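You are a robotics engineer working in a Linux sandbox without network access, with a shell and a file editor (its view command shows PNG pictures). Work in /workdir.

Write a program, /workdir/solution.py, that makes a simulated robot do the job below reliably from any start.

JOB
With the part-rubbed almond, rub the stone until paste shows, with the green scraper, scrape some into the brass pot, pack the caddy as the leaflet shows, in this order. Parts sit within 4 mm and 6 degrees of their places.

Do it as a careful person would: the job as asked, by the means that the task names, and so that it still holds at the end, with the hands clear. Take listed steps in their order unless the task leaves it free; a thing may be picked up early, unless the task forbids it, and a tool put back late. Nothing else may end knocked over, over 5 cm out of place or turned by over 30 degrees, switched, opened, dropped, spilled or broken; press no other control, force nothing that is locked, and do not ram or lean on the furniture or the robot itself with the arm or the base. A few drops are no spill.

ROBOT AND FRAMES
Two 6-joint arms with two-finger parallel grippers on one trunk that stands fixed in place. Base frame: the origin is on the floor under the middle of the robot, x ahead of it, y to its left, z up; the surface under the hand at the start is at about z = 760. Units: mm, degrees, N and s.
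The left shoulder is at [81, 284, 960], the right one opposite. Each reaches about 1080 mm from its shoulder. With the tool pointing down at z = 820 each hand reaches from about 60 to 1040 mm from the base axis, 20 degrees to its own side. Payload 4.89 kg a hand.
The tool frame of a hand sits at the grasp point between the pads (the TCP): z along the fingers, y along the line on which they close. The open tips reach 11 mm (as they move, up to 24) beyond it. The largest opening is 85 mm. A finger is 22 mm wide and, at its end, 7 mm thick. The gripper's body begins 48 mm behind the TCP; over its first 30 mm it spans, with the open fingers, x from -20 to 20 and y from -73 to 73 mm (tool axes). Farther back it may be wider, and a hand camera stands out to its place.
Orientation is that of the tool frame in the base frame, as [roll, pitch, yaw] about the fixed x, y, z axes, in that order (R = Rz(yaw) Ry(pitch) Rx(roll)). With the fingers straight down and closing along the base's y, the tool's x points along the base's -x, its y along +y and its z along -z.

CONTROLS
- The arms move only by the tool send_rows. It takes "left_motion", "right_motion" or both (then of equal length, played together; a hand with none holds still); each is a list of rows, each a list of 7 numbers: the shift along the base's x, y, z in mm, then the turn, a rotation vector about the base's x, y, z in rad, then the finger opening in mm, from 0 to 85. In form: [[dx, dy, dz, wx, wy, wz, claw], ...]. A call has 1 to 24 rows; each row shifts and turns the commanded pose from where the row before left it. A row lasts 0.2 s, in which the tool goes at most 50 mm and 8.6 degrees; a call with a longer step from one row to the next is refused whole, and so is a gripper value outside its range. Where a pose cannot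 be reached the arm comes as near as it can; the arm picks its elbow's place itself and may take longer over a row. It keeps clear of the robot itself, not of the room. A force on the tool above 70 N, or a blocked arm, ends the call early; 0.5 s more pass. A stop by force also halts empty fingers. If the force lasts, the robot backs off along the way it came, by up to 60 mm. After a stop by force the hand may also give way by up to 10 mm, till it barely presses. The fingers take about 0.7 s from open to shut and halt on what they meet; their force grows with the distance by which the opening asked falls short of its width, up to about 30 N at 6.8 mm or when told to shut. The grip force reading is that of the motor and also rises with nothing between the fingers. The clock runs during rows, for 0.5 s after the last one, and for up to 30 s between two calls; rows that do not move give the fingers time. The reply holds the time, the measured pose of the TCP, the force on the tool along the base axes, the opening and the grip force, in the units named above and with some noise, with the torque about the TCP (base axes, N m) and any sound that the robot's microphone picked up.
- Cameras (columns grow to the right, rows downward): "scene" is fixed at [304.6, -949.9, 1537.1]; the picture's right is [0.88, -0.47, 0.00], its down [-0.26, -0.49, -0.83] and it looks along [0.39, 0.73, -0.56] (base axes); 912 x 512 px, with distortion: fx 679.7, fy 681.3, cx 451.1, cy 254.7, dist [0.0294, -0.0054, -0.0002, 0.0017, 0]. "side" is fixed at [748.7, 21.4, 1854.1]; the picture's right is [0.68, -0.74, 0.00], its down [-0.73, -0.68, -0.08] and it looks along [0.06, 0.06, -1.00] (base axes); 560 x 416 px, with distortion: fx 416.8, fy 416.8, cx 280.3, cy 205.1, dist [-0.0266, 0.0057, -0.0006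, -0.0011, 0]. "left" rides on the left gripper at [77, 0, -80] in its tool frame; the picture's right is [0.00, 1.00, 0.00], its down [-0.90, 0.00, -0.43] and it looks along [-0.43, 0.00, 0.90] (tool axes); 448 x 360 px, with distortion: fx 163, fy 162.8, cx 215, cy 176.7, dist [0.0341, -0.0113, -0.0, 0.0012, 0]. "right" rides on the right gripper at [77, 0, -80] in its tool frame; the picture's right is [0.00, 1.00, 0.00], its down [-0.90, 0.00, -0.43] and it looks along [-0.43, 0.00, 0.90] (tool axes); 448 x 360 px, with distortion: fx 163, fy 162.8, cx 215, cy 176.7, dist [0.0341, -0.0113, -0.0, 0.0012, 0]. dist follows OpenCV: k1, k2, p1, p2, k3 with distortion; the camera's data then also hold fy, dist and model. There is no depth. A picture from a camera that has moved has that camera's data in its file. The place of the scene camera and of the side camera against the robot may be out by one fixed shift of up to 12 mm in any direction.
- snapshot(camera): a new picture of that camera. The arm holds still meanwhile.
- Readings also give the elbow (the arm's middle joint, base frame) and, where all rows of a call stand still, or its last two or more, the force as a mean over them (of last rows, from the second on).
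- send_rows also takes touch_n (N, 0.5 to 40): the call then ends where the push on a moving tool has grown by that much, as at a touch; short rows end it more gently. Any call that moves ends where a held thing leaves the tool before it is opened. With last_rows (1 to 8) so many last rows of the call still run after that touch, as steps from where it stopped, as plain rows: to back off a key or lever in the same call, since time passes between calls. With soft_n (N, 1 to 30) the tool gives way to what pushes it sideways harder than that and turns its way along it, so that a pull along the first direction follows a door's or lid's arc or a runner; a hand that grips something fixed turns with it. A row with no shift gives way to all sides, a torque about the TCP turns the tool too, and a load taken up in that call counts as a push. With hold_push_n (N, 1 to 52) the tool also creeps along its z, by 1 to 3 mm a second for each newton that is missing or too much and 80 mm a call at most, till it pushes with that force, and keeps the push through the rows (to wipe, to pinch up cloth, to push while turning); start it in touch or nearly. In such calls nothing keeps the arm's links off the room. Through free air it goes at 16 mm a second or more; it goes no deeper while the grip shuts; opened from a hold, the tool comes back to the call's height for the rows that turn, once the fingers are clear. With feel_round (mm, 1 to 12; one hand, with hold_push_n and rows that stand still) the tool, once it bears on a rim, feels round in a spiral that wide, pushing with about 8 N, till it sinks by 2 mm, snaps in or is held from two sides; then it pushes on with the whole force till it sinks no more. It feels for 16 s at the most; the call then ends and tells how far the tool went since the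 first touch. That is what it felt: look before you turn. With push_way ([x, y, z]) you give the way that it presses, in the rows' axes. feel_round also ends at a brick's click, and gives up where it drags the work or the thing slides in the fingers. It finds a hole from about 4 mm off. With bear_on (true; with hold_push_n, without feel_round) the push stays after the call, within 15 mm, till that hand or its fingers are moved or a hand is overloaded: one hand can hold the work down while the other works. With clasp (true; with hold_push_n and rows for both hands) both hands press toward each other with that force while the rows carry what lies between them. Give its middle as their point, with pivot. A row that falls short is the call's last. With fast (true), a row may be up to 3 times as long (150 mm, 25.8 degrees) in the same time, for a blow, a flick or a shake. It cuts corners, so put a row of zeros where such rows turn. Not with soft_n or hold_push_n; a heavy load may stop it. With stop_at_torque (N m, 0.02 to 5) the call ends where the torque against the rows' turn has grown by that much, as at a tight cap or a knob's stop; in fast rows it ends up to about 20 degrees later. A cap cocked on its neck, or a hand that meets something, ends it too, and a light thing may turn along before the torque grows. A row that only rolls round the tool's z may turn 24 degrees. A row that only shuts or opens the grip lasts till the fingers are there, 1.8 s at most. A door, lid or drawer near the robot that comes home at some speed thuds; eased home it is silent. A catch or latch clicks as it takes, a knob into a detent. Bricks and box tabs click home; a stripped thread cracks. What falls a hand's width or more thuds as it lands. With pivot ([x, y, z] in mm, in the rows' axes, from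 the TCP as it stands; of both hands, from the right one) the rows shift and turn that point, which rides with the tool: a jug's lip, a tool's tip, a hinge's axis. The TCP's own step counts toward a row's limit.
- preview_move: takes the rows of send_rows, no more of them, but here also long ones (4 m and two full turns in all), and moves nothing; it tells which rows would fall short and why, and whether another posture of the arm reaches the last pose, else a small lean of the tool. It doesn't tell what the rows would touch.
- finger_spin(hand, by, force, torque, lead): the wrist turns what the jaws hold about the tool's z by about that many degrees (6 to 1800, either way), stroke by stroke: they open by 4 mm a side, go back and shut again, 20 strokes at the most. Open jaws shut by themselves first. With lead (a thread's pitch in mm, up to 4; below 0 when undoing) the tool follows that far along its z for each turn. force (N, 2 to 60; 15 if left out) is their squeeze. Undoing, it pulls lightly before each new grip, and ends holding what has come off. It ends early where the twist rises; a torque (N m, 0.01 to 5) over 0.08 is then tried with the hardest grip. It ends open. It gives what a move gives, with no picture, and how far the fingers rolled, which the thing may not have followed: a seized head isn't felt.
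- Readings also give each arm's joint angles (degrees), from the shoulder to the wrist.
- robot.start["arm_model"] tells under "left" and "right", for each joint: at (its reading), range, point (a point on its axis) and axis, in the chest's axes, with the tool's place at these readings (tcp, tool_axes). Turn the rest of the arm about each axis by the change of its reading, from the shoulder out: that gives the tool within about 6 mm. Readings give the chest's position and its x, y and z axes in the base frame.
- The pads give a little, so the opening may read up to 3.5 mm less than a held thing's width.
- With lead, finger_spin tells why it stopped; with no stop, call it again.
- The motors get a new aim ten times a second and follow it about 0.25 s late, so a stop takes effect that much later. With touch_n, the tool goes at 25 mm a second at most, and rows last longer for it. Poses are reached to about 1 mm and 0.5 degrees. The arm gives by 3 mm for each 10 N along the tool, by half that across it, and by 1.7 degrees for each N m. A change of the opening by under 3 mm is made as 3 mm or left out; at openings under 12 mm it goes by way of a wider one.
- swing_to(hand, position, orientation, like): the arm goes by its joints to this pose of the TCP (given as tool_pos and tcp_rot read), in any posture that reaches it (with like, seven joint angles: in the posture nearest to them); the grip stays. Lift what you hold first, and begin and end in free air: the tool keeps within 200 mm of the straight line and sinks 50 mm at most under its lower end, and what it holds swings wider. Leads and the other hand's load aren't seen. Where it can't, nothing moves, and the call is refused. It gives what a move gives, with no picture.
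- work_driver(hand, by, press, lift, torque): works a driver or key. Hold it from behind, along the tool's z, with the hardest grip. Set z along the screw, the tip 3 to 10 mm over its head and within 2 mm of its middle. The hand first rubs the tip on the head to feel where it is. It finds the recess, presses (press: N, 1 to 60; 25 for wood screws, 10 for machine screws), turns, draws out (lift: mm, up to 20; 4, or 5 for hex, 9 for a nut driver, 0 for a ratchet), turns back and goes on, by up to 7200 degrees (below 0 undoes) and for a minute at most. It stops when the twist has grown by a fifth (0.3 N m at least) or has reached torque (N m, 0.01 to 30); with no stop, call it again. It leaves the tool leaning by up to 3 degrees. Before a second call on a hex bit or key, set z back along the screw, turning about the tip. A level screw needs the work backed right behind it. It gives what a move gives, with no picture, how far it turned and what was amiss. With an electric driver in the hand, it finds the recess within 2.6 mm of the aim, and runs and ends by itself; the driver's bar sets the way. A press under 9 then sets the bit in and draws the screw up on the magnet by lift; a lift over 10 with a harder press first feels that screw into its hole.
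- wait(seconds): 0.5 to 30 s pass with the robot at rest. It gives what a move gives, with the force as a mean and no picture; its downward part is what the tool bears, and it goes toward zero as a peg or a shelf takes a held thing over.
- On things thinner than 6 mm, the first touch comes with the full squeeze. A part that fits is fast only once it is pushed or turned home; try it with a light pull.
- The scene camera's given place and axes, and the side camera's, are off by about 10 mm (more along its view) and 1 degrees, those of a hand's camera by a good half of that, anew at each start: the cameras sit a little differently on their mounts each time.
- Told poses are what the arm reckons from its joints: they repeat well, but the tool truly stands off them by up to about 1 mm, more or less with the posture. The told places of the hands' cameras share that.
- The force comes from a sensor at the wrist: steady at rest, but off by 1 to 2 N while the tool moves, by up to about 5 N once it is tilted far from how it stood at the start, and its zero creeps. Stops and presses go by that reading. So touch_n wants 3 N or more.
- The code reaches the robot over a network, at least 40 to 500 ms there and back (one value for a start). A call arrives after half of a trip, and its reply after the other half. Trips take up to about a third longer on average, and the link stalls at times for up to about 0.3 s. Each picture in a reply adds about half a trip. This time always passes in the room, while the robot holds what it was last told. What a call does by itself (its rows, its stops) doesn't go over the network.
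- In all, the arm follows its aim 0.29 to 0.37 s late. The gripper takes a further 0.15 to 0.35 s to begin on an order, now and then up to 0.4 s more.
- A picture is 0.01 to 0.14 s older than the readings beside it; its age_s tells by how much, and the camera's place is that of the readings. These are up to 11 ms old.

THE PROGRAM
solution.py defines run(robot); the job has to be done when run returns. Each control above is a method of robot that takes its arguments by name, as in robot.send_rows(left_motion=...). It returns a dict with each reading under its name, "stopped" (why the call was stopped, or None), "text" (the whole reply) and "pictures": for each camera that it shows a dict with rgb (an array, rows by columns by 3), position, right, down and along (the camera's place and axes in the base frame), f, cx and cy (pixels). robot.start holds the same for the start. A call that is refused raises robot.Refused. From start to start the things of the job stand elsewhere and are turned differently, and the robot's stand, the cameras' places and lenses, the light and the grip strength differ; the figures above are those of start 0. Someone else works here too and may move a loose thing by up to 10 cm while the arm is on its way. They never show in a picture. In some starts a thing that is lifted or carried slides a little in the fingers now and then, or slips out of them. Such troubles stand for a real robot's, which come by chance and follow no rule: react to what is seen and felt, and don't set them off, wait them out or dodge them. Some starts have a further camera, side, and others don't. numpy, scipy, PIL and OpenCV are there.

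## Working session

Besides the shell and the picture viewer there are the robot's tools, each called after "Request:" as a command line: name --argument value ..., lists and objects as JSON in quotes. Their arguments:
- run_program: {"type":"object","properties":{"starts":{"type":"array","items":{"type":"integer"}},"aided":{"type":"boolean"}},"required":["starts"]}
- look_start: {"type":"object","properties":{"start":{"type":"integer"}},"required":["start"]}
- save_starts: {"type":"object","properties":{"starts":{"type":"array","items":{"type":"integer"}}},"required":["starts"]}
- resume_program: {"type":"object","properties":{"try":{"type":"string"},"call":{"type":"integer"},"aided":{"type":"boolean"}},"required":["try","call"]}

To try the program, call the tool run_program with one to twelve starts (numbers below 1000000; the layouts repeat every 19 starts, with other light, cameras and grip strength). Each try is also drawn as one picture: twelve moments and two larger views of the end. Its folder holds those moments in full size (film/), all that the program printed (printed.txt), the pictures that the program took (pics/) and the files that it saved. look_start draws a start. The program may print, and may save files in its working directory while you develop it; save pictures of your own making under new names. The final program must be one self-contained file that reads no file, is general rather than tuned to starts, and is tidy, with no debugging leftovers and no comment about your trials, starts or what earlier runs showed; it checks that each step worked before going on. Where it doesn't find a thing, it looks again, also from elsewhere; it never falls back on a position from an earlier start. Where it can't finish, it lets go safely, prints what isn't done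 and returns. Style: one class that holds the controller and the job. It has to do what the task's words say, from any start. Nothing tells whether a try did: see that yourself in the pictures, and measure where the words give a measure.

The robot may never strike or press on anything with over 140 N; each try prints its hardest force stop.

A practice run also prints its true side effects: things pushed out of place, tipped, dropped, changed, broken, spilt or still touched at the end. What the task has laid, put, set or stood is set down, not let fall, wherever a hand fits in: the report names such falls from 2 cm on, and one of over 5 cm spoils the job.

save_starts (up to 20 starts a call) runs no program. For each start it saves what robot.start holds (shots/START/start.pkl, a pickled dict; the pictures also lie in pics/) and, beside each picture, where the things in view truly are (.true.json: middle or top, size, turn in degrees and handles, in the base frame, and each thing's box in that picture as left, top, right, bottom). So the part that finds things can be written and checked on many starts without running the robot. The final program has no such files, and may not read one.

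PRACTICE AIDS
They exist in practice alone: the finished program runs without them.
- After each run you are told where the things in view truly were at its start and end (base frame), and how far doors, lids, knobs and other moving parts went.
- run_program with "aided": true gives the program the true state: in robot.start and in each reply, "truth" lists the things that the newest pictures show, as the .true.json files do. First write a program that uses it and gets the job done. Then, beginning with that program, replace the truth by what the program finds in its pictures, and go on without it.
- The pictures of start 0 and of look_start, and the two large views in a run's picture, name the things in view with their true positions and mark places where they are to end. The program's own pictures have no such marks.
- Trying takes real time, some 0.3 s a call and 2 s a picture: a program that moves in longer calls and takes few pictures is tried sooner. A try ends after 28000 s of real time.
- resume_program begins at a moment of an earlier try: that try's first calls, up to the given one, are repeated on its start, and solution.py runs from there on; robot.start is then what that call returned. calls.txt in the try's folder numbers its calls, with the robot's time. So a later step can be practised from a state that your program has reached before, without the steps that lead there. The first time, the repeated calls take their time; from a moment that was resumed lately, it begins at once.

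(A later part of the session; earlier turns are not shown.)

```bash
cd /workdir; cat src/c_job.py | head -520
```

```text
# ------------------------------------------------------------------ the job

class Job:
    """Controller and job. A step that goes wrong raises an error; the hands are cleared and it is tried again."""

    def __init__(self, robot):
        self.robot = robot
        self.readings = robot.start
        self.claw = {hand: 85.0 for hand in SIDE}
        self.mount = {hand: np.zeros(6) for hand in SIDE}
        self.held = {hand: None for hand in SIDE}       # (name, tool pose in the part's frame)
        self.steadying = None                           # the hand that holds the stone down
        self.waiting = None                             # where the other hand is clear of it
        self.places = {}                                # where each thing was last known to be
        self.homes = {}                                 # where each part last lay free on the table
        self.edge = None                                # of the stone, from its middle
        self.patch = None                               # what was rubbed, from the stone's middle
        self.slides = []                                # the stone's place before each slide
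        self.room_made = False
        self.failed_swings = []                         # directions in which scraping broke off
        self.doubted = None                             # the pose that the last look did not bear out
        self.setbacks = 0                               # in the step at hand
        self.view = None                                # the picture in which a thing was last located
        self.rubs_left = RUBS
        self.packed = []
        self.wide_views = [make_view(picture, np.zeros(6)) for picture in robot.start["pictures"].values()]

    def run(self):
        steps = [("find the caddy", self.survey), ("rub the stone", self.rub),
                 ("scrape paste into the pot", self.fill_pot), ("put the stone back", self.return_stone)]
        steps += [("pack the " + name, lambda name=name: self.pack(name)) for name in PARTS]
        undone, stuck = [], False
        for words, step in steps:
            if stuck or not self.attempt(words, step):
                undone.append(words)
                stuck = stuck or step != self.return_stone
        self.clear_hands()
        print("Not done: " + ", ".join(undone) if undone else "Done.")

    def attempt(self, words, step):
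        for self.setbacks in range(10):
            try:
                step()
                return True
            except Exception as trouble:
                print(f"Trying to {words}: {trouble}")
                self.clear_hands()
        return False

    def clear_hands(self):
        """Sets down what is held and takes both hands out of the way."""
        for _ in range(4):
            try:
                self.release_stone()
                for hand in SIDE:
                    if self.held[hand]:
                        self.set_down(hand)
                    self.park(hand)
                return
            except Exception as trouble:
                print(f"Clearing the hands: {trouble}")

    # -------------------------------------------------------------- moving

    def pose(self, hand):
        return frame(turn("xyz", self.readings[hand + "_tcp_rot"]), self.readings[hand + "_tool_pos"])

    def force(self, hand):
        return np.array(self.readings[hand + "_wrist_force"])

    def grips(self, hand, width):
        """Whether the fingers squeeze something of about this width."""
        return -8 < self.readings[hand + "_finger_gap"] - width < 5 and self.readings[hand + "_gripper_force"] > 1.5

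    def send(self, hand, steps, **options):
        """Plays the steps and tells why they were stopped, if they were."""
        for first in range(0, len(steps), 24):
            rows = [[*map(float, np.r_[step, 0, 0, 0][:6]), float(self.claw[hand])] for step in steps[first:first + 24]]
            self.readings = self.robot.send_rows(**{hand + "_motion": rows}, **options)
            if self.held[hand] and not self.grips(hand, PARTS[self.held[hand][0]].width):
                raise RuntimeError(f"the {self.forget_load(hand)} slipped out of the fingers")
            if self.readings["stopped"]:
                return self.readings["stopped"]
        return None

    def forget_load(self, hand):
        """Notes that the held part now lies under the hand, and tells its name."""
        (name, grip), self.held[hand] = self.held[hand], None
        lying = self.pose(hand) @ np.linalg.inv(grip)
        self.places[name] = level(lying[:2, 3], TABLE_Z, bearing(lying[:, 0]))
        return name

    def move(self, hand, *goals, pace=45):
        for _ in range(4):
            stopped = self.send(hand, path_steps(hand, [self.pose(hand), *goals], pace))
            if not stopped:
                return
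            if "left the tool" not in stopped:
                break
        raise RuntimeError(stopped)

    def settle(self, hand, goal):
        """Takes out what is left of the way to a pose."""
        for _ in range(2):
            off = np.linalg.inv(goal) @ self.pose(hand)
            if apart(goal, self.pose(hand)) > 0.5 or Rotation.from_matrix(off[:3, :3]).magnitude() > 0.007:
                self.move(hand, goal)

    def feel(self, hand, goal, pace=2.0, force=3):
        """Moves slowly toward the goal and tells whether something was touched on the way."""
        return bool(self.send(hand, path_steps(hand, [self.pose(hand), goal], pace), touch_n=force))

    def grip(self, hand, opening):
        self.claw[hand] = opening
        self.send(hand, [np.zeros(6)])

    def lowest(self, hand, pose):
        """Height of the lowest point of the fingers and of what they hold."""
        points = np.array([[-11, 0, 24], [11, 0, 24]], float)
        if self.held[hand]:
            name, grip = self.held[hand]
            points = np.vstack([points, apply(np.linalg.inv(grip), np.vstack(PARTS[name].solids))])
        return apply(pose, points)[:, 2].min()

    def at_height(self, hand, pose, height):
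        return raised(pose, height - self.lowest(hand, pose))

    def clear_height(self, hand, *poses):
        """A height that is free along the way through these poses; things are carried no higher than they must be."""
        if not self.held[hand]:
            return TABLE_Z + 70
        way_points = np.linspace(poses[0][:2, 3], poses[-1][:2, 3], 30)
        if "pot" in self.packed and np.linalg.norm(way_points - self.slot("pot")[:2, 3], axis=1).min() < 110:
            return TABLE_Z + (68 if "lid" in self.packed else 46)
        return TABLE_Z + 42

    def travel(self, hand, goal, opening=None):
        """Goes up, across and down to the goal, after the other hand has made way."""
        if self.steadying is None:
            self.park(OTHER[hand])
        self.cross(hand, goal, opening)

    def cross(self, hand, goal, opening=None, height=None):
        start = self.pose(hand)
        height = height or self.clear_height(hand, start, goal)
        over = [self.at_height(hand, pose, height) for pose in (start, goal) if self.lowest(hand, pose) < height - 2]
        if self.lowest(hand, start) < height - 15:
            self.move(hand, over.pop(0), pace=15)
        if opening is not None and not self.held[hand]:
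            self.claw[hand] = opening
        self.move(hand, *over, *over[-1:], goal, pace=PARTS[self.held[hand][0]].pace if self.held[hand] else 45)

    def park(self, hand):
        rest = tool_pose((470, 590 * SIDE[hand], 1000), 0)
        if apart(self.pose(hand), rest) > 30:
            self.cross(hand, rest, 85)

    # -------------------------------------------------------------- looking

    def snap(self, camera):
        picture = self.robot.snapshot(camera=camera)["pictures"][camera]
        return make_view(picture, self.mount.get(camera, np.zeros(6)))

    def look(self, hand, point, heading, height=175, aside=0.0):
        """A picture of a point on the table from as nearly above it as the arm allows."""
        eye = np.array([point[0], point[1], TABLE_Z + height])
        poses = (tool_pose(eye - short * way(heading + swing), heading + swing, lean, CAMERA + [0, aside, 0])
                 for short, lean in ((18, 0), (60, 0), (100, 12), (140, 25), (220, 25))
                 for swing in (0, 30, -30, 60, -60, 90, -90, 120, -120, 150, -150, 180))
        pose = next((pose for pose in poses if reaches(hand, pose)), None)
        if pose is None:
            raise RuntimeError("a thing lies out of reach")
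        self.travel(hand, raised(pose, max(0, self.clear_height(hand, pose) - self.lowest(hand, pose))), 85)
        return self.snap(hand)

    def still_there(self, hand, thing, pose, least, within):
        """A last look from where the hand is, since someone may have moved the thing while it was on its way.
        A thing that was doubted, and then found at the same place again, is not doubted twice."""
        seen, agrees, _ = fit(self.snap(hand), thing, pose)
        there = (agrees > least and apart(seen, pose) < within
                 or self.doubted is not None and apart(self.doubted, pose) < 2.5)
        self.doubted = None if there else pose
        return there

    def nearer_hand(self, pose):
        busy = [hand for hand in SIDE if self.held[hand]]
        return busy[0] if busy else "left" if pose[1, 3] > 0 else "right"

    def overviews(self):
        """The wide pictures at hand, then new ones from more and more places."""
        yield from list(self.wide_views)
        self.wide_views = []
        for x, y in LOOKOUTS:
            hand = self.nearer_hand(level((x, y), TABLE_Z))
            pose = tool_pose((x, y, TABLE_Z + 320), 0, 20 if x > 700 else 5, CAMERA)
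            if reaches(hand, pose):
                self.travel(hand, pose, 85)
                self.wide_views.append(self.snap(hand))
                yield self.wide_views[-1]
        yield self.snap("scene")

    def search(self, name, rough, near):
        """Looks closely where a thing was last seen, then, with empty hands, wherever a wide picture hints at it."""
        def guesses():
            yield from [self.places[name]] if name in self.places else []
            for view in [] if any(self.held.values()) else self.overviews():
                yield from (guess for guess in rough(view) if guess is not None)

        tried = []
        for guess in guesses():
            distance = min(np.linalg.norm(guess[:2, 3] - shoulder(hand)[:2]) for hand in SIDE)
            if 330 < distance < 1130 and all(apart(guess, other) > 45 for other in tried):
                tried.append(guess)
                found = near(guess)
                if found is not None and apart(found, guess) > 30:
                    found = near(found)
                if found is not None:
                    self.places[name] = found
                    return found
        raise RuntimeError(f"the {name} is not to be seen")

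    def survey(self):
        self.locate_caddy()
        for hand in SIDE:
            self.calibrate(hand)

    def locate_caddy(self):
        def near(guess):
            hand = self.nearer_hand(guess)
            view = self.look(hand, guess[:3, 3], wrap(bearing(guess[:, 0]) + 90, 180), 175 if self.held[hand] else 250)
            return find_caddy(view, level(guess[:2, 3], TABLE_Z), 300, 300, self.packed)

        return self.search("caddy", lambda view: [find_caddy(view, WORK_AREA, 360, 680, self.packed)], near)

    def calibrate(self, hand):
        """Finds how the hand's camera sits on its mount, from the caddy's lettering seen from four sides."""
        caddy = self.places["caddy"]
        across = wrap(bearing(caddy[:, 0]) + 90, 180) - 5 * self.setbacks
        stands = ((across, 0), (across + 90, 60), (across + 25, 0), (across - 90, 60))
        views = [self.look(hand, caddy[:3, 3] - back * way(heading), heading) for heading, back in stands]
        told, mount, shift = [view.told for view in views], np.zeros(6), np.zeros(3)

        def misses(values):
            pose = caddy @ level(values[6:8], 0, values[8])
            return np.concatenate([values[:6] / [5, 5, 8, 0.6, 0.6, 0.6]]
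                                  + [label_misses(remount(camera, values[:6]), seen, pose)
                                     for camera, seen in zip(told, labels)])

        for rough in (True, False, False):
            labels = []
            for view in views:
                view.pose, pose = remount(view.told, mount), caddy @ level(shift[:2], 0, shift[2])
                if rough:
                    pose = fit(view, CADDY, pose, spans=(20, 10, 8))[0]
                labels.append(find_labels(view, pose, self.packed, 10 if rough else 5))
            solved = least_squares(misses, np.r_[mount, shift], loss="soft_l1")
            mount, shift = solved.x[:6], solved.x[6:]
        if sum(len(seen) >= 3 for seen in labels) < 3 or np.percentile(np.abs(solved.fun), 85) > 3:
            raise RuntimeError("the caddy's lettering does not agree between the pictures")
        self.mount[hand], self.places["caddy"] = mount, caddy @ level(shift[:2], 0, shift[2])

    def slot(self, name):
        x, y, z = PARTS[name].slot
        return self.places["caddy"] @ level((x, y), z)

    def see_slot(self, hand, name, heading, aside):
        """A near picture of a part's place; brings the caddy's pose up to date."""
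        for _ in range(3):
            view = self.look(hand, self.slot(name)[:3, 3], heading, 165, aside)
            caddy = refine_caddy(view, self.places["caddy"], self.packed)
            if caddy is not None and apart(caddy, self.places["caddy"]) < 12:
                self.places["caddy"] = caddy
                return
            self.locate_caddy()
            aside = -aside
        raise RuntimeError("the caddy cannot be made out")

    def on_table(self, pose):
        """Whether a part at this pose would lie clear of the caddy and the stone's plate."""
        x, y, _ = np.abs(apply(np.linalg.inv(self.places["caddy"]), pose[:3, 3]))
        return (x > 155 or y > 65) and not ("stone" in self.places and apart(pose, self.places["stone"]) < 90)

    def locate(self, name, planner):
        """The exact pose of a loose part, seen by the hand that `planner` would take it with."""
        part = PARTS[name]

        def near(guess):
            hand, grip = planner(guess) or (self.nearer_hand(guess), tool_pose(np.zeros(3), 0))
            self.view = self.look(hand, guess[:3, 3], heading_and_tilt(hand, guess @ grip)[0], 175,
                                  45 if self.held[hand] else 0)
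            found = measure(self.view, part, level(guess[:2, 3], TABLE_Z), 110, TABLE_HUES, part.sure[0])
            if name in self.homes and (found is None or not self.on_table(found)):
                taken = [self.slot(other) for other in self.packed]
                found = measure_fallen(self.view, part, level(guess[:2, 3], BOARD_Z), taken)
            if found is not None and part.period == 180:
                found = level(found[:2, 3], found[2, 3], wrap(bearing(found[:, 0]), 180))
            return found

        return self.search(name, lambda view: spot(view, part, WORK_AREA, 340, 660, 2.5), near)

    def scraper_roll(self, pose):
        """How the scraper has rolled in a fall: a quarter turn shows from above, a half turn from aside."""
        offset = blade_offset(self.view, pose)
        if abs(offset) > 4:
            return 90 * np.sign(offset)
        return 180 if blade_offset(self.look(self.nearer_hand(pose), apply(pose, (0, 85, 0)), 0), pose) < -0.5 else 0

    def locate_stone(self):
        """Finds the stone, and the almond if it shows on it."""
        def near(guess):
            hand = self.nearer_hand(guess)
            height, aside = (165, 85) if self.held[hand] else (190, 0)
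            self.view = self.look(hand, guess[:3, 3], outward(hand, guess[:3, 3]), height, aside)
            stone = find_stone(self.view, guess, 200, 200)
            if stone is not None:
                stone, self.edge = refine_stone(self.view, stone)
            if stone is not None:
                self.places["almond"] = measure(self.view, ALMOND, stone, 50, STONE_HUES)
            return stone

        return self.search("stone", lambda view: [find_stone(view, WORK_AREA, 400, 660)], near)

    # -------------------------------------------------------------- taking and setting down

    def pick(self, name, planner):
        """Takes a part from the table and tells which hand has it."""
        for _ in range(4):
            pose = self.locate(name, planner)
            plan = planner(pose)
            roll = self.scraper_roll(pose) if name == "scraper" and name in self.homes and self.setbacks else 0
            if roll and apart(pose, self.homes[name]) < 15:
                self.turn_scraper(pose, roll)
            elif roll or plan is None or pose[2, 3] > TABLE_Z + 1:
                self.retrieve(name, pose, planner)
            else:
                hand, grip = plan
                self.hover(hand, name, pose @ grip, 14)
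                if not self.still_there(hand, PARTS[name], pose, 0.4, 3.8):
                    continue
                if self.take(hand, name, pose, grip, 2.5):
                    self.homes[name] = pose
                    return hand
                self.retrieve(name, pose, planner)
        raise RuntimeError(f"the {name} cannot be taken as it lies")

    def retrieve(self, name, pose, planner):
        """Takes a part that lies awkwardly, in any way that works, to where it lies free.
        It is turned there if only that suits the hand or the planner."""
        part, home = PARTS[name], self.homes.get(name, pose)
        if apart(home, pose) < 10:
            home = roomier(self.view, part, raised(pose, TABLE_Z - pose[2, 3]))
        axes = (home if part.period else pose)[:3, :3]
        homes = sorted((frame(turn("z", yaw) @ axes, home[:3, 3]) for yaw in (0, 180, 25, -25)),
                       key=lambda home: planner(home) is None)
        changes = [level((share * part.radius, 0), 0) if part.period else level((0, 0), 0, 130 * share)
                   for share in (0, -0.45, 0.2, -0.7, 0.5)]
        heights = (pose[2, 3], TABLE_Z) if self.on_table(pose) else (WALL_Z, BOARD_Z, TABLE_Z + 3)
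        for change, height in product(changes, heights):
            pose = raised(pose, height - pose[2, 3])
            plans = [(home, *plan) for home in homes if (plan := plan_grip(name, pose, home))]
            home, hand, grip = plans[0] if plans else (None, None, None)
            if hand and reaches(hand, pose @ change @ grip):
                self.hover(hand, name, raised(pose @ change @ grip, WALL_Z + 4 - height), 6 if part.period else 18)
                if self.take(hand, name, pose, change @ grip, part.height - part.tips + 2):
                    self.homes[name] = home
                    return self.set_down(hand)
        raise RuntimeError(f"the fingers cannot get at the {name}")

    def turn_scraper(self, pose, roll):
        """Passes the scraper from the left hand to the right one, which holds it a quarter turn farther round."""
        meeting, back = level(pose[:2, 3], TABLE_Z + 45, 0 if roll > 0 else 180), level((-36, 0), 0)
        given, taken = (meeting @ rolled(PARTS["scraper"], angle * np.sign(roll)) for angle in (-45, 45))
        giver = plan_grip("scraper", pose @ back, given @ back, ("left",))
        taker = plan_grip("scraper", taken, self.homes["scraper"], ("right",))
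        if giver and taker:
            self.hover("left", "scraper", pose @ back @ giver[1], 14)
            if self.take("left", "scraper", pose, back @ giver[1], 2.5):
                self.travel("left", given @ self.held["left"][1])
                self.cross("right", taken @ raised(taker[1], 28), 30)
                self.move("right", taken @ taker[1], pace=4)
                if self.take("right", "scraper", taken, taker[1], 2.5):
                    self.let_go("left")
                    return self.set_down("right")
        raise RuntimeError("the scraper cannot be turned over")

    def hover(self, hand, name, pose, play):
        """Brings the fingers above a grip, opened by `play` more than the part is wide."""
        part = PARTS[name]
        over = raised(pose, max(part.height, 18) - part.tips + 8)
        self.travel(hand, over, part.width + play)
        self.settle(hand, over)

    def take(self, hand, name, pose, grip, slack):
        """Lowers the open fingers to within `slack` of the grip and shuts them; tells whether they have the part."""
        part, wide = PARTS[name], self.claw[hand]
        if self.feel(hand, pose @ grip, 4):
            if self.pose(hand)[2, 3] > (pose @ grip)[2, 3] + slack:
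                return False
            self.move(hand, raised(self.pose(hand), 1))
        for opening in (part.shut, max(part.shut - 1.5, 0)):
            self.grip(hand, opening)
            if self.grips(hand, part.width):
                inside = np.linalg.inv(grip)
                inside[[0, 2], 3] = (np.linalg.inv(self.pose(hand)) @ pose)[[0, 2], 3]
                self.held[hand] = (name, np.linalg.inv(inside))
                return True
            self.grip(hand, wide)
        return False

    def lower(self, hand, goal, rise, beyond=6, force=3):
        """Lowers the held part from `rise` above the goal until it bears; tells how high above it that is."""
        pose = goal @ self.held[hand][1]
        self.settle(hand, raised(pose, rise))
        self.feel(hand, raised(self.pose(hand), -rise - beyond), force=force)
        return self.pose(hand)[2, 3] - pose[2, 3]

    def let_go(self, hand):
        """Opens the fingers and draws them up along the part's sides."""
        self.grip(hand, PARTS[self.forget_load(hand)].width + 9)
        closing = self.pose(hand)[:3, 1]
        up = [0, 0, 1] - closing[2] * closing
        self.move(hand, moved(self.pose(hand), 30 * up / up[2]), pace=10)

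    def set_down(self, hand):
        """Lays the held part back on the table."""
        name, grip = self.held[hand]
        self.travel(hand, raised(self.homes[name] @ grip, 25))
        high = self.lower(hand, self.homes[name], 25, 14)
        if high > 6:    # it may hang askew in the fingers
            self.lower(hand, self.homes[name], high + 2, 0, 8)
        self.let_go(hand)

    # -------------------------------------------------------------- rubbing

    def rub(self):
        """Rubs the almond to and fro on the steadied stone and leaves it beside the rubbed patch."""
        plan = self.plan_rubbing()
        if self.rubs_left <= RUBS - LEAST_RUBS and (plan is None or self.setbacks > 6):
            self.rubs_left = 0      # the scraper will show whether that was enough
            return
        if plan is None:
            raise RuntimeError("the almond does not lie within reach on the stone")
        hand = plan.hand
        self.steady(hand, nest_pose(plan.patch, plan.heading, plan.lean), plan.hold, NEST_GAP + 8)
        face = self.feel_stone(hand, nest_pose(self.see_almond(plan), plan.heading, plan.lean))
        self.patch = plan.patch - self.places["stone"][:3, 3]
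        bout, idle, first = max(4 - abs(plan.lean) // 3, 1), 0, self.view
        while self.rubs_left:
            if stone_creep(first, self.view, self.places["stone"]) > 5:
                raise RuntimeError("the stone creeps away under the fingertips")
            rubs = min(self.rubs_left, bout)
            rubbed = self.rub_bout(plan, face, rubs, plan.aside if rubs == self.rubs_left else plan.patch)
            drift = np.linalg.norm(self.places["almond"][:3, 3] - self.see_almond(plan))
            if rubbed and drift < 8:
                self.rubs_left -= rubbed
            elif (idle := idle + 1) == 3:
                raise RuntimeError("the almond does not stay between the fingertips")
            bout = min(2 * bout, 14) if rubbed == rubs and drift < 3 else (bout + 1) // 2
        self.release_stone()

    def plan_rubbing(self):
        """A plan, or None. Where the stone stands too far off for a good hold, it is first drawn a little nearer."""
        stone = self.locate_stone()
        for swing in (50, -50):
            if self.places["almond"] is None:
                hand = self.nearer_hand(stone)
                view = self.look(hand, stone[:3, 3], outward(hand, stone[:3, 3]) + swing, 150)
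                self.places["almond"] = measure(view, ALMOND, stone, 50, STONE_HUES, 0.4)
        almond = self.places["almond"]
        if almond is None:
            return None
        plan = plan_rub(stone, self.edge, almond)
        if plan.worth < (8 if self.patch is None else -2) and len(self.slides) < 3:
            view = self.look(self.nearer_hand(stone), stone[:3, 3] - [120, 0, 0], 0, 280)
            options = [(plan.worth, plan.worth, None)]
            for shift in free_shifts(view, stone):
                worth = plan_rub(moved(stone, shift), self.edge, moved(almond, shift)).worth
                options.append((worth - 0.05 * np.linalg.norm(shift), worth, shift))
            worth, shift = best(options)
            if worth < 3 and not self.room_made:
                self.make_room()
                return self.plan_rubbing()
            if shift is not None:
                self.slide_stone(shift)
                return self.plan_rubbing()
        return plan if plan.hand else None

    def make_room(self):
        """Slides the caddy a little toward the robot, out of the stone's way."""
        caddy, self.room_made = self.locate_caddy(), True
        hand, spot = self.nearer_hand(caddy), apply(caddy, (4, -6, BOARD_Z - TABLE_Z))
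        if room_for_caddy(self.look(hand, spot - [80, 0, 0], 0, 280), caddy, CADDY_SHIFT):
            self.press(hand, tool_pose(spot, 0, 30, FINGERTIP), [CADDY_SHIFT / 12] * 12)
            self.locate_caddy()

    def slide_stone(self, shift):
        """Slides the stone in its plate under the fingertips, which stay clear of the almond."""
        stone, almond, hand = self.places["stone"], self.places["almond"], self.nearer_hand(self.places["stone"])
        near_side = 180 + wrap(bearing(shift), 180)
        spots = [stone[:3, 3] + radius * way(near_side) for radius in (38, 0, -20)]
        spot = max(spots, key=lambda spot: 0 if almond is None else min(np.linalg.norm(spot - almond[:3, 3]), 33))
        self.slides.append(stone)
        self.press(hand, tool_pose(spot, outward(hand, spot), 30, FINGERTIP), [shift / 18] * 18)
        self.places["stone"] = moved(stone, shift)

    def return_stone(self):
        for _ in range(3):
            if not self.slides or apart(self.locate_stone(), self.slides[0]) < 15:
                return
            self.slide_stone((self.slides[0] - self.places["stone"])[:3, 3])
        raise RuntimeError("the stone does not go along with the fingertips")

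    def press(self, hand, pose, steps=()):
        """Presses the fingertips down at this pose and plays the steps; without steps the push stays."""
        self.travel(hand, raised(pose, 12), HOLD_GAP)
        zero = np.clip(self.force(hand)[2], -4, 4)
        if not self.feel(hand, raised(pose, -6), 3) or abs(self.pose(hand)[2, 3] - pose[2, 3]) > 4:
            raise RuntimeError("the fingertips did not come down at the height they should")
        self.send(hand, [np.zeros(3)] * 6 + list(steps), hold_push_n=float(zero + (11 if steps else 15)),
                  push_way=[0, 0, -1], bear_on=not steps)
```

```bash
cd /workdir; sed -n 520,730p src/c_job.py; tail -90 runs/075_start2013/calls.txt | cut -c1-220
```

```text
                  push_way=[0, 0, -1], bear_on=not steps)

    def steady(self, hand, work, hold, opening=None):
        """The hand waits beside its work while the other one comes to hold the stone down."""
        self.waiting = waiting_pose(hand, work, hold)
        self.travel(hand, self.waiting, opening)
        self.steadying = OTHER[hand]
        self.press(self.steadying, hold)

    def release_stone(self):
        holder, self.steadying = self.steadying, None
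        if holder:
            self.cross(OTHER[holder], self.waiting, None, STONE_Z + 22)
            self.park(holder)

    def see_almond(self, plan):
        """Where the almond is, seen from just above it."""
        hand, last = plan.hand, self.places["almond"][:3, 3]
        self.cross(hand, raised(nest_pose(last, plan.heading, plan.lean), 35), NEST_GAP + 8, STONE_Z + 10)
        self.view = self.snap(hand)
        almond = measure(self.view, ALMOND, level(last, STONE_Z), 40, STONE_HUES)
        if (almond is None or np.linalg.norm(almond[:3, 3] - last) > 16
                or abs(wrap(bearing(almond[:, 0]) - plan.heading, 180)) > 20):
            raise RuntimeError("the almond does not lie as it was left")
        self.places["almond"] = almond
        return almond[:3, 3]

    def feel_stone(self, hand, nest):
        """The height at which the fingertips touch the stone beside the almond, away from the other hand."""
        middle = self.places["stone"]
        beside = max((moved(nest, side * 23 * nest[:3, 1]) for side in (-1, 1)),
                     key=lambda pose: (-max(apart(pose, middle), 38), apart(pose, self.pose(OTHER[hand]))))
        self.claw[hand] = NEST_GAP + 4
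        self.move(hand, raised(beside, 20), raised(beside, 6), pace=15)
        if not self.feel(hand, raised(beside, -8), 1.5) or abs(self.pose(hand)[2, 3] - nest[2, 3] + 2.5) > 2.5:
            raise RuntimeError("the stone's face is not where it should be")
        face = self.lowest(hand, self.pose(hand))
        self.move(hand, raised(beside, 15))
        return face

    def nest_almond(self, hand, nest, face):
        """Narrows the fingertips over the almond's flanks. They must not stop wider than asked,
        or they go on to squeeze at the first touch and snap off it."""
        self.claw[hand] = NEST_GAP + 8
        self.move(hand, raised(nest, 12), pace=12)
        self.settle(hand, raised(nest, 12))
        free = self.force(hand)
        self.feel(hand, self.at_height(hand, self.pose(hand), face + 4.8), 3)
        for gap in NEST_GAP + np.array([0, 0.3, -0.2, 0.15, 0.45, -0.1, 0.4, -0.3]):
            self.grip(hand, gap)
            if self.readings[hand + "_finger_gap"] < gap:
                return free
            self.grip(hand, gap + 7)
        self.grip(hand, NEST_GAP)
        return free

    def rub_bout(self, plan, face, rubs, end):
        """Presses the almond on the stone, rubs it on the patch and slides it to the end point.
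        Tells in how many of the rubs it was felt to bear the push."""
        hand, start = plan.hand, self.places["almond"][:3, 3]
        nest, ahead, across = nest_pose(start, plan.heading, plan.lean), way(plan.heading), way(plan.heading + 90)
        free = self.nest_almond(hand, nest, face)

        def pressed(point, gain):
            """The pose abreast of a point at the height that gives the rubbing force, the fingertips off the stone."""
            deeper = gain * np.clip(RUB_FORCE - (self.force(hand) - free)[2], -3, 4)
            return self.at_height(hand, moved(nest, across * ((point - start) @ across)),
                                  max(self.lowest(hand, self.pose(hand)) - deeper, face + 1.2))

        for _ in range(4):
            if (self.force(hand) - free)[2] < 1.5:
                self.move(hand, pressed(start, 0.3))
        if self.lowest(hand, self.pose(hand)) > face + 5.3:
            raise RuntimeError("the fingertips stand on top of the almond")
        self.move(hand, pressed(start, 0.25), pressed(plan.patch, 0.25), pace=5)
        rubbed, creep = 0, 0.25 * plan.lean * ahead     # under leaning fingers the almond creeps on in each rub
        for count in range(rubs):
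            along = np.clip((plan.patch - start) @ ahead, -2, 2) * ahead
            steps = np.outer(np.diff(RUB_SWING * np.sin(np.linspace(0, 8 * np.pi, 25))), across) + (along - creep) / 24
            steps[0] += (pressed(plan.patch, 0.2) - self.pose(hand))[:3, 3]
            nest, start = moved(nest, along - creep), start + along
            if not self.send(hand, steps) and np.linalg.norm(self.force(hand) - free) > 1.5:
                rubbed += 1
            if rubbed < count:
                break
        left_at = start + across * (((end if rubbed == rubs else plan.patch) - start) @ across)
        self.move(hand, pressed(left_at, 0.2), pace=5)
        self.places["almond"] = level(left_at, STONE_Z, plan.heading)
        self.grip(hand, NEST_GAP + 8)
        self.move(hand, raised(self.pose(hand), 12))
        return rubbed

    # -------------------------------------------------------------- scraping

    def fill_pot(self):
        """Scrapes and wipes until a good dab lies in the pot; rubs more where the stone yields too little."""
        if self.rubs_left:
            self.rub()
        self.locate_stone()
        self.locate("pot", lambda pose: plan_grip("pot", pose))
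        hand = self.pick("scraper", plan_scraper_grip)
        for _ in range(2):
            self.scrape(hand)
            for wipes_left in (3, 2, 1, 0):
                pot = self.locate("pot", lambda pose: (hand, tool_pose(np.zeros(3), 0)))
                if not wipes_left or not paste_on_blade(self.view, self.held_scraper(hand)):
                    break
                self.wipe_into_pot(hand, pot)
            dab = paste_in_pot(self.view, pot)
            if dab > GOOD_DAB:
                break
        self.set_down(hand)
        if dab < LEAST_DAB:
            self.rubs_left = RUBS // 2
            raise RuntimeError("too little paste has come into the pot")

    def held_scraper(self, hand):
        """The scraper's pose, checked in the hand's last picture."""
        scraper = self.pose(hand) @ np.linalg.inv(self.held[hand][1])
        if not lies_in_hand(self.view, scraper):
            raise RuntimeError("the scraper has tipped in the fingers")
        return scraper

    def scrape(self, hand):
        """Pushes the blade's edge over the rubbed patch, lane by lane."""
        stone = self.locate_stone()
        self.held_scraper(hand)
        plan = plan_scrape(hand, self.held[hand][1], stone, self.edge, stone[:3, 3] + self.patch, self.places["almond"],
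                           [swing for swing in (0, 15, 30, 45) if swing not in self.failed_swings])
        if plan is None:
            self.failed_swings = []
            raise RuntimeError("the blade cannot get at the rubbed patch")
        swing, strokes, hold = plan
        self.failed_swings.append(swing)
        self.steady(hand, strokes[0][0], hold)
        lifted = []
        for first, last in strokes:
            self.move(hand, *lifted, raised(first, 20), raised(first, 12), pace=25)
            if not self.feel(hand, raised(first, -12)):
                raise RuntimeError("the blade did not meet the stone")
            self.send(hand, [[0, 0, -0.6]] + [(last - first)[:3, 3] / 10] * 10 + [np.zeros(3)])
            lifted = [raised(last, 20)]
        self.failed_swings.pop()
        self.release_stone()

    def wipe_into_pot(self, hand, pot):
        """Draws the blade's edge backward over the pot's floor."""
        heading = outward(hand, pot[:3, 3]) + 15 * SIDE[hand]
        ahead = way(heading)
        start = blade_pose(self.held[hand][1], [*pot[:2, 3], POT_FLOOR_Z] - 5 * ahead, heading, 58)
        self.travel(hand, raised(start, 34))
        if not self.still_there(hand, PARTS["pot"], pot, 0.15, 7):
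            return
        if not self.feel(hand, raised(start, -10), 2.5) or abs(self.pose(hand)[2, 3] - start[2, 3]) > 9:
            raise RuntimeError("the blade did not meet the pot's floor")
        up, still = np.array([0, 0, 2.5]), np.zeros(3)
        stroke = [2 * up, -12 * ahead, still, -up, -up, still] + [2.4 * ahead] * 5 + [still]
        self.send(hand, [-0.3 * up, 2.5 * ahead, 2.5 * ahead, still] + stroke * 5 + [2 * up])
        self.move(hand, raised(start, 42), pace=15)

    # -------------------------------------------------------------- packing

    def pack(self, name):
        if self.setbacks:
            self.locate_caddy()
        if name not in self.places or apart(self.places[name], self.slot(name)) > 25 or not self.check(name):
            self.put_in(self.pick(name, lambda pose: plan_grip(name, pose, self.slot(name))), name)
            if not self.check(name):
                raise RuntimeError(f"the {name} does not sit in its place")
        self.packed.append(name)

    def put_in(self, hand, name):
        """Lowers the held part into its place, feeling round a little where it bears too high."""
        part, grip = PARTS[name], self.held[hand][1]

        def goal():
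            return self.slot(name) if part.period else frame(self.homes[name][:3, :3], self.slot(name)[:3, 3])

        for _ in range(3):
            self.see_slot(hand, name, heading_and_tilt(hand, goal() @ grip)[0], 30 if part.radius > 30 else 0)
            if not reaches(hand, goal() @ grip):
                raise RuntimeError("the caddy has gone out of this hand's reach")
            self.travel(hand, raised(goal() @ grip, part.wall + 12))
            if self.still_there(hand, CADDY, self.places["caddy"], 0.08, 10):
                break
        high, place = self.lower(hand, goal(), part.wall + 12), goal()
        if high > 3:
            for shift in ((2, 0), (-2, 0), (0, 2), (0, -2)):
                self.move(hand, raised(self.pose(hand), 3))
                if self.lower(hand, goal() @ level(shift, 0), high + 3) < high - 2.5:
                    break
            else:
                self.move(hand, raised(self.pose(hand), 3))
                self.lower(hand, place, high + 3, 1, 7)
        self.let_go(hand)

    def check(self, name):
        """Whether the part sits in its place, as seen from above; in doubt, the caddy is looked for anew."""
        hand = min(SIDE, key=lambda hand: apart(self.pose(hand), self.slot(name)))
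        heading = heading_and_tilt(hand, self.pose(hand))[0]
        if sits(self.look(hand, self.slot(name)[:3, 3], heading, 165), name, self.places["caddy"]):
            return True
        caddy = self.locate_caddy()
        view = self.look(hand, self.slot(name)[:3, 3], wrap(bearing(caddy[:, 0]) + 90, 180))
        exact = refine_caddy(view, caddy, self.packed + [name])
        return sits(view, name, caddy if exact is None else exact)


def run(robot):
    Job(robot).run()
267 668.2 s send_rows
268 668.4 s snapshot
269 671.0 s send_rows
270 671.1 s snapshot
271 674.5 s send_rows
272 675.9 s send_rows
273 677.5 s send_rows
274 678.7 s send_rows
275 680.6 s send_rows
276 680.8 s snapshot
277 683.7 s send_rows
278 683.9 s snapshot
279 685.7 s send_rows
280 686.7 s send_rows
281 687.0 s snapshot
282 689.1 s send_rows
283 691.1 s send_rows
284 692.5 s send_rows
285 696.2 s send_rows
286 696.4 s snapshot
287 698.8 s send_rows
288 699.0 s snapshot
289 702.2 s send_rows
290 703.6 s send_rows
291 705.2 s send_rows
292 706.5 s send_rows
293 708.3 s send_rows
294 708.5 s snapshot
295 712.8 s send_rows
296 717.0 s send_rows
297 717.2 s snapshot
298 719.1 s send_rows
299 720.1 s send_rows
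300 721.1 s send_rows
301 721.3 s snapshot
302 723.6 s send_rows
303 725.2 s send_rows
304 726.6 s send_rows
305 729.8 s send_rows
306 730.0 s snapshot
307 732.3 s send_rows
308 732.5 s snapshot
309 733.6 s send_rows
310 734.6 s send_rows
311 737.8 s send_rows
312 739.0 s send_rows
313 740.6 s send_rows
314 741.8 s send_rows
315 743.6 s send_rows
316 743.8 s snapshot
317 749.7 s send_rows
318 749.9 s snapshot
319 751.8 s send_rows
320 752.0 s snapshot
321 754.3 s send_rows
322 755.7 s send_rows
323 757.5 s send_rows
324 763.1 s send_rows
325 766.1 s send_rows
326 766.4 s snapshot
327 768.5 s send_rows
328 768.7 s snapshot
329 769.8 s send_rows
330 770.8 s send_rows
331 773.1 s send_rows
332 774.1 s send_rows
333 775.2 s send_rows
334 776.7 s send_rows
335 777.7 s send_rows
336 778.7 s send_rows
337 779.7 s send_rows
338 781.4 s send_rows
339 782.4 s send_rows
340 783.4 s send_rows
341 784.4 s send_rows
342 785.9 s send_rows
343 786.9 s send_rows
344 787.9 s send_rows
345 788.9 s send_rows
346 790.5 s send_rows
347 791.5 s send_rows
348 792.5 s send_rows
349 793.5 s send_rows
350 795.4 s send_rows
351 796.8 s send_rows
352 798.4 s send_rows
353 799.6 s send_rows
354 801.4 s send_rows
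355 801.6 s snapshot
356 805.9 s send_rows
```

```bash
cd /workdir; sed -n 1,330p src/a_base.py
```

```text
"""Rubs the almond to paste on the stone, scrapes paste into the pot and packs the caddy.

Poses are 4 x 4 matrices in the base frame; lengths are in mm, angles in degrees.
A thing's own frame lies in the middle of its underside, with x along its length.
"""
from itertools import product
from types import SimpleNamespace

import cv2
import numpy as np
from scipy import ndimage
from scipy.optimize import least_squares
from scipy.spatial.distance import cdist
from scipy.spatial.transform import Rotation

TABLE_Z, BOARD_Z, WALL_Z, STONE_Z, POT_FLOOR_Z = 760.0, 770.0, 776.0, 775.2, 764.0
SIDE = {"left": 1, "right": -1}
OTHER = {"left": "right", "right": "left"}
CAMERA = np.array([77.0, 0.0, -80.0])


# ------------------------------------------------------------------ geometry

def turn(axis, angle):
    return Rotation.from_euler(axis, angle, degrees=True).as_matrix()


def frame(axes, origin):
    pose = np.eye(4)
    pose[:3, :3], pose[:3, 3] = axes, origin
    return pose


def level(xy, z, yaw=0.0):
    return frame(turn("z", yaw), [xy[0], xy[1], z])


def moved(pose, shift):
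    return frame(pose[:3, :3], pose[:3, 3] + shift)


def raised(pose, height):
    return moved(pose, [0.0, 0.0, height])


def apply(pose, points):
    return np.asarray(points, float) @ pose[:3, :3].T + pose[:3, 3]


def way(angle):
    return np.array([np.cos(np.radians(angle)), np.sin(np.radians(angle)), 0.0])


def bearing(vector):
    return np.degrees(np.arctan2(vector[1], vector[0]))


def wrap(angle, period=360.0):
    return (angle + period / 2) % period - period / 2


def apart(a, b):
    """Horizontal distance between two poses."""
    return np.linalg.norm(a[:2, 3] - b[:2, 3])


# ------------------------------------------------------------------ arm and hand

def tool_pose(point, heading, lean=0.0, at=(0.0, 0.0, 0.0)):
    """The pose that puts the tool's point `at` on `point`. The camera faces along `heading`,
    and the fingers point down and by `lean` toward `heading`."""
    axes = turn("z", heading) @ np.diag([-1.0, 1.0, -1.0]) @ turn("y", -lean)
    return frame(axes, np.asarray(point, float) - axes @ at)


def tip_length(gap):
    """How far the fingertips reach beyond the TCP at this opening."""
    return np.sqrt(57.5 ** 2 - (gap / 2 - 5.5) ** 2) - 33.2


def shoulder(hand):
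    return np.array([60.0, 420.0 * SIDE[hand], 960.0])


def outward(hand, point):
    return bearing(np.asarray(point)[:2] - shoulder(hand)[:2])


def arm_plane(hand, pose):
    """Bearing of the arm's upright plane, the direction of the wrist link and its inner end."""
    wrist = pose[:3, 3] - 242.0 * pose[:3, 2] - shoulder(hand)
    plane = bearing(wrist) + SIDE[hand] * np.degrees(np.arcsin(127.0 / max(np.hypot(*wrist[:2]), 127.0)))
    link = np.cross(pose[:3, 2], way(plane + 90))
    link /= np.linalg.norm(link)
    return plane, link, wrist - 100.0 * link + 127.0 * SIDE[hand] * way(plane + 90)


def reaches(hand, *poses):
    for pose in poses:
        _, link, inner = arm_plane(hand, pose)
        if not 280 < np.linalg.norm(inner) < 811 or link @ pose[:3, 0] > np.cos(np.radians(14)):
            return False
    return True


def heading_and_tilt(hand, pose):
    """The heading is counted so that the way between two of them never crosses the wrist's stop."""
    axis = np.cross([0.0, 0.0, -1.0], pose[:3, 2])
    tilt = axis / max(np.linalg.norm(axis), 1e-9) * np.arctan2(np.linalg.norm(axis), -pose[2, 2])
    upright = Rotation.from_rotvec(-tilt).as_matrix()
    middle = bearing(upright @ arm_plane(hand, pose)[1])
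    return middle + wrap(bearing(upright @ -pose[:3, 0]) - middle), tilt


def path_steps(hand, poses, pace):
    """Shifts and turns of at most `pace` mm and 8 degrees that lead through the poses."""
    steps = []
    for start, goal in zip(poses, poses[1:]):
        (heading0, tilt0), (heading1, tilt1) = heading_and_tilt(hand, start), heading_and_tilt(hand, goal)
        shift = goal[:3, 3] - start[:3, 3]
        angle = abs(heading1 - heading0) + np.degrees(np.linalg.norm(tilt1 - tilt0))
        count = int(max(np.linalg.norm(shift) / pace, angle / 8)) + 1
        turns = [Rotation.from_rotvec(tilt0 + (tilt1 - tilt0) * t)
                 * Rotation.from_euler("z", heading0 + (heading1 - heading0) * t, degrees=True)
                 for t in np.linspace(0, 1, count + 1)]
        steps += [np.r_[shift / count, (after * before.inv()).as_rotvec()] for before, after in zip(turns, turns[1:])]
    return steps


def hand_balls(poses, gap):
    """Balls (x, y, z, radius) that cover a nearly shut hand, its camera and its wrist at these poses."""
    finger = [(6, 4, 19, 5.5), (6, 5, 9, 6.5), (6, 9, -2, 8), (6, 17, -15, 8), (6, 25, -26, 8), (13, 8, -20, 8),
              (13, 8, -35, 8), (2, 34, -39, 9), (2, 43, -52, 9), (5, 51, -66, 9), (2, 18, -68, 21)]
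    balls = [(ahead * x, side * (gap / 2 + y), z, r) for x, y, z, r in finger for side in (-1, 1) for ahead in (-1, 1)]
    balls += [(-45, y, z, 15) for y in (-9, 9) for z in (-96, -110)]
    balls += [(0, 0, -120, 42), (0, 0, -155, 42), (0, 0, -195, 45), (0, 0, -245, 60), (84, 0, -102, 27)]
    balls = np.array(balls, float)
    return np.vstack([np.c_[apply(pose, balls[:, :3]), balls[:, 3]] for pose in poses])


def clearance(one, other):
    return (cdist(one[:, :3], other[:, :3]) - one[:, 3:] - other[:, 3]).min()


# ------------------------------------------------------------------ the things

def prism(stations, bottom, top):
    """Corners of an upright prism; stations are (x, half width)."""
    return np.array([(x, side * y, z) for x, y in stations for side in (-1, 1) for z in (bottom, top)], float)


def disc(radius, bottom, top):
    return np.array([radius * way(a) + [0, 0, z] for a in range(0, 360, 8) for z in (bottom, top)])


def spindle(stations, middle, squash=1.0, boxy=1.0):
    """Points on a rounded body along x; stations are (x, half width)."""
    ring = np.array([way(a)[:2] for a in range(0, 360, 15)])
    ring = np.sign(ring) * np.abs(ring) ** boxy
    return np.array([(x, r * c, max(middle + squash * r * s, 0.0)) for x, r in stations for c, s in ring])


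def oval(length, width):
    angles = np.radians(np.arange(0, 181, 12))
    return list(zip(length / 2 * np.cos(angles), width / 2 * np.sin(angles)))


def kind(hue, solids, period, pace=15, skew=0, **more):
    """hue: log(R/G) and log(G/B) against the table's; period: the turn after which it looks the same;
    pace: how far it is carried in one row; skew: the pads' angle to its length at which it lies firm between them."""
    points = np.vstack(solids)
    return SimpleNamespace(hue=np.array(hue), solids=solids, period=period, height=points[:, 2].max(),
                           radius=np.hypot(points[:, 0], points[:, 1]).max(), pace=pace, skew=skew, **more)


def rolled(part, angle):
    """The change of pose by which a part rolls about its length."""
    return frame(turn("x", angle), [0, 0, part.height / 2]) @ level((0, 0), -part.height / 2)


# In the leaflet's order. sure: the share of its outline that must be seen to know it, lying free or fallen;
# width: between the pads; shut: the opening asked, wider for what is brittle;
# hold: where along its length it is gripped; tips: the fingertips' height on it;
# slot: its place in the caddy's frame; wall: how far it sinks into that place.
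PARTS = {
    "pot": kind((0.36, 1.2), [np.vstack([disc(25.5, 23, 25), disc(21, 0, 1)])], 0,
                sure=(0.5, 0.3), width=52, shut=46, hold=0, tips=12.5, slot=(108, 12, 10), wall=9),
    "lid": kind((0.31, 1.05), [disc(26.4, 4.5, 6), disc(7, 6, 26)], 0,
                sure=(0.65, 0.45), width=14, shut=0, hold=0, tips=14, slot=(108, 12, 30), wall=6),
    "nutmeg": kind((0.35, 0.43), [spindle(oval(25.5, 19.5), 8, 0.93)], 180, pace=8, skew=14.5,
                   sure=(0.8, 0.72), width=19, shut=16.2, hold=0, tips=3.8, slot=(40, 28, 10), wall=4),
    "turmeric": kind((0.38, 0.95), [spindle([(-27, 1.5), (-25, 4.6), (-17, 6.8), (14, 6.7), (22, 5.2), (27, 1.8)],
                                            6.5)], 180,
                     sure=(0.65, 0.45), width=14, shut=11.3, hold=0, tips=1.8, slot=(4, -37, 10), wall=6),
    "sandalwood": kind((0.31, 0.58), [spindle([(-42.7, 6.6), (-38, 8), (-24, 9.1), (24, 9.1), (38, 8), (42.7, 6.6)],
                                              8.5, 0.93, 0.5)], 180,
                       sure=(0.65, 0.45), width=18.5, shut=14, hold=0, tips=2, slot=(-96, -37, 10), wall=6),
    "scraper": kind((-0.76, 0.63), [prism([(-60, 6.9), (12, 6.9)], 0, 13.7),
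                                    prism([(12, 7), (28, 10), (60, 10)], 0, 1.5)], 360,
                    sure=(0.65, 0.45), width=14, shut=0, hold=-8, tips=1.8, slot=(-78, 2, 10), wall=6),
    "spatula": kind((0.5, 0.0), [prism([(-63, 5.3), (22, 5.3)], 0, 7.5),
                                 prism([(22, 5.3), (39, 11.5), (57, 11.5), (61, 9.5), (63, 5.5)], 0, 2)], 360,
                    sure=(0.65, 0.45), width=11, shut=6, hold=-8, tips=1.5, slot=(-75, 41, 10), wall=6),
}
ALMOND = kind((0.52, 0.72), [spindle(oval(23.3, 11.4), 3.5, 0.6)], 180)
CADDY = kind((0.44, 0.55), [prism([(-149.3, 59.4), (149.3, 59.4)], 0, 10)], 180)
# The caddy's lettering: middle of the ink, length, and the part that covers it.
LABELS = [((-77.1, 40.8), 56, "spatula"), ((-78.1, 2.0), 56, "scraper"), ((-97.6, -37.7), 47, "sandalwood"),
          ((4.2, -37.4), 53, "turmeric"), ((40.1, 1.9), 43, None), ((107.9, -25.9), 36, None)]
TABLE_HUES = [np.zeros(2)]
WOOD_HUES = [CADDY.hue, 0.72 * CADDY.hue]
STONE_HUES = [np.array([0.12, 0.55]), np.array([0.05, 0.22])]


# ------------------------------------------------------------------ pictures

def hue_of(rgb):
    log = np.log(np.maximum(rgb, 0) + 0.025)
    return np.stack([log[..., 0] - log[..., 1], log[..., 1] - log[..., 2]], axis=-1)


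def make_view(picture, mount):
    """A picture scaled so that the table is (1, 1, 1), with its camera's data."""
    rgb = np.asarray(picture["rgb"], np.float32)
    told = frame(np.transpose([picture[k] for k in ("right", "down", "along")]), picture["position"])
    lens = np.array([[picture["f"], 0, picture["cx"]], [0, picture.get("fy", picture["f"]), picture["cy"]], [0, 0, 1]])
    view = SimpleNamespace(rgb=rgb, told=told, pose=remount(told, mount), lens=lens,
                           dist=np.array(picture.get("dist", np.zeros(5)), float))
    colours = sample(view, grid(level((780, np.clip(told[1, 3], -300, 300)), TABLE_Z), 240, 300, 6)).reshape(-1, 3)
    colours = colours[colours.min(axis=1) > 50]
    hues, middle, table = hue_of(colours / 160), np.array([-0.1, -0.15]), np.array([155.0, 172.0, 200.0])
    for window in (0.24, 0.12, 0.1):
        near = np.linalg.norm(hues - middle, axis=1) < window
        if near.sum() > 20:
            middle, table = np.median(hues[near], axis=0), np.median(colours[near], axis=0)
    view.rgb = (rgb / table).astype(np.float32)
    return view


def remount(told, mount):
    return told @ frame(Rotation.from_rotvec(np.radians(mount[3:])).as_matrix(), mount[:3])


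def grid(pose, half_x, half_y, step):
    x, y = np.meshgrid(step * np.arange(-round(half_x / step), round(half_x / step) + 1),
                       step * np.arange(-round(half_y / step), round(half_y / step) + 1))
    return apply(pose, np.dstack([x, y, np.zeros_like(x)]))


def sample(view, points):
    """The colours seen at a two-dimensional array of points; black outside the picture."""
    local = apply(np.linalg.inv(view.pose), points)
    x, y = (local[..., i] / np.maximum(local[..., 2], 1e-3) for i in (0, 1))
    k1, k2, p1, p2, k3 = view.dist
    r2 = x * x + y * y
    gain = 1 + r2 * (k1 + r2 * (k2 + r2 * k3))
    column = view.lens[0, 0] * (x * gain + 2 * p1 * x * y + p2 * (r2 + 2 * x * x)) + view.lens[0, 2]
    row = view.lens[1, 1] * (y * gain + p1 * (r2 + 2 * y * y) + 2 * p2 * x * y) + view.lens[1, 2]
    column, row = (np.where(r2 < 3.5, v, -9).astype(np.float32) for v in (column, row))
    return cv2.remap(view.rgb, column, row, cv2.INTER_LINEAR)


def along_ray(eye, points, z):
    """Where the rays from the eye through the points meet the height z."""
    return eye + (points - eye) * ((z - eye[2]) / (points[..., 2] - eye[2]))[..., None]


def likeness(rgb, hue):
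    """From 0 to 1: how well colours agree with a hue, which blur may have thinned with the table's."""
    size = np.linalg.norm(hue)
    seen = hue_of(rgb)
    along, across = seen @ hue / size, seen @ [-hue[1], hue[0]] / size
    miss = along - np.clip(along, 0.62 * size, 1.25 * size)
    return np.exp(-0.5 * ((miss / (0.12 * size)) ** 2 + (across / (0.03 + 0.07 * size)) ** 2)).astype(np.float32)


def is_table(rgb):
    return (np.linalg.norm(hue_of(rgb), axis=-1) < 0.13) & (rgb.min(axis=-1) > 0.4)


def spot(view, thing, centre, half_x, half_y, step, count=3):
    """Rough poses, best first, at which a patch of the thing's colour and shape lies round `centre`."""
    points = grid(raised(centre, 0.6 * thing.height), half_x, half_y, step)
    like = likeness(sample(view, points), thing.hue)
    rim = max(2, round(5 / step))
    half = int(thing.radius / step) + rim + 2
    yaws = np.arange(0, thing.period or 1, np.clip(round(90 * step / thing.radius), 3, 15))
    best, best_yaw = np.zeros_like(like), np.zeros_like(like)
    for yaw in yaws:
        shape = np.zeros((2 * half + 1,) * 2, np.uint8)
        for solid in thing.solids:
            corners = (solid @ turn("z", yaw).T)[:, :2] / step + half
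            cv2.fillConvexPoly(shape, cv2.convexHull(np.int32(np.round(corners * 8))), 1, shift=3)
        border = cv2.dilate(shape, cv2.getStructuringElement(cv2.MORPH_ELLIPSE, (2 * rim + 1,) * 2)) - shape
        score = cv2.filter2D(like, -1, np.float32(shape / shape.sum() - border / border.sum()),
                             borderType=cv2.BORDER_CONSTANT)
        best_yaw[score > best] = yaw
        best = np.maximum(best, score)
    found = []
    while len(found) < count and best.max() > 0.22:
        peak = np.unravel_index(best.argmax(), best.shape)
        found.append(level(points[peak], centre[2, 3], bearing(centre[:, 0]) + float(best_yaw[peak])))
        best[np.linalg.norm(points - points[peak], axis=2) < max(thing.radius, 20)] = 0
    return found


def outline(eye, thing, pose):
    """Points on the thing's silhouette, cast onto the level of its middle, and their outward normals."""
    z = pose[2, 3] + thing.height / 2
    hulls = [cv2.convexHull(np.float32(along_ray(eye, apply(pose, solid), z)[:, :2]))[:, 0] for solid in thing.solids]
    points, normals = [], []
    for hull in hulls:
        sides = np.roll(hull, -1, axis=0) - hull
        lengths = np.linalg.norm(sides, axis=1)
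        ends = np.cumsum(lengths)
        for run in np.arange(0.3, ends[-1], thing.radius / 30 + 0.7):
            i = np.searchsorted(ends, run)
            point = hull[i] + sides[i] * (1 - (ends[i] - run) / lengths[i])
            if all(other is hull or cv2.pointPolygonTest(other, tuple(map(float, point)), True) < -1.5
                   for other in hulls):
                points.append([*point, z])
                normals.append([sides[i, 1] / lengths[i], -sides[i, 0] / lengths[i], 0])
    return np.array(points), np.array(normals)


def edge_offsets(view, points, normals, hue, ground, span):
    """How far along each normal the thing's hue gives way to the ground's; NaN where it does not."""
    steps = np.arange(-span - 3, span + 3.01, 0.25)
    rgb = sample(view, points[:, None] + normals[:, None] * steps[:, None])
    share = (hue_of(rgb) - ground) @ (hue - ground) / np.sum((hue - ground) ** 2)
```

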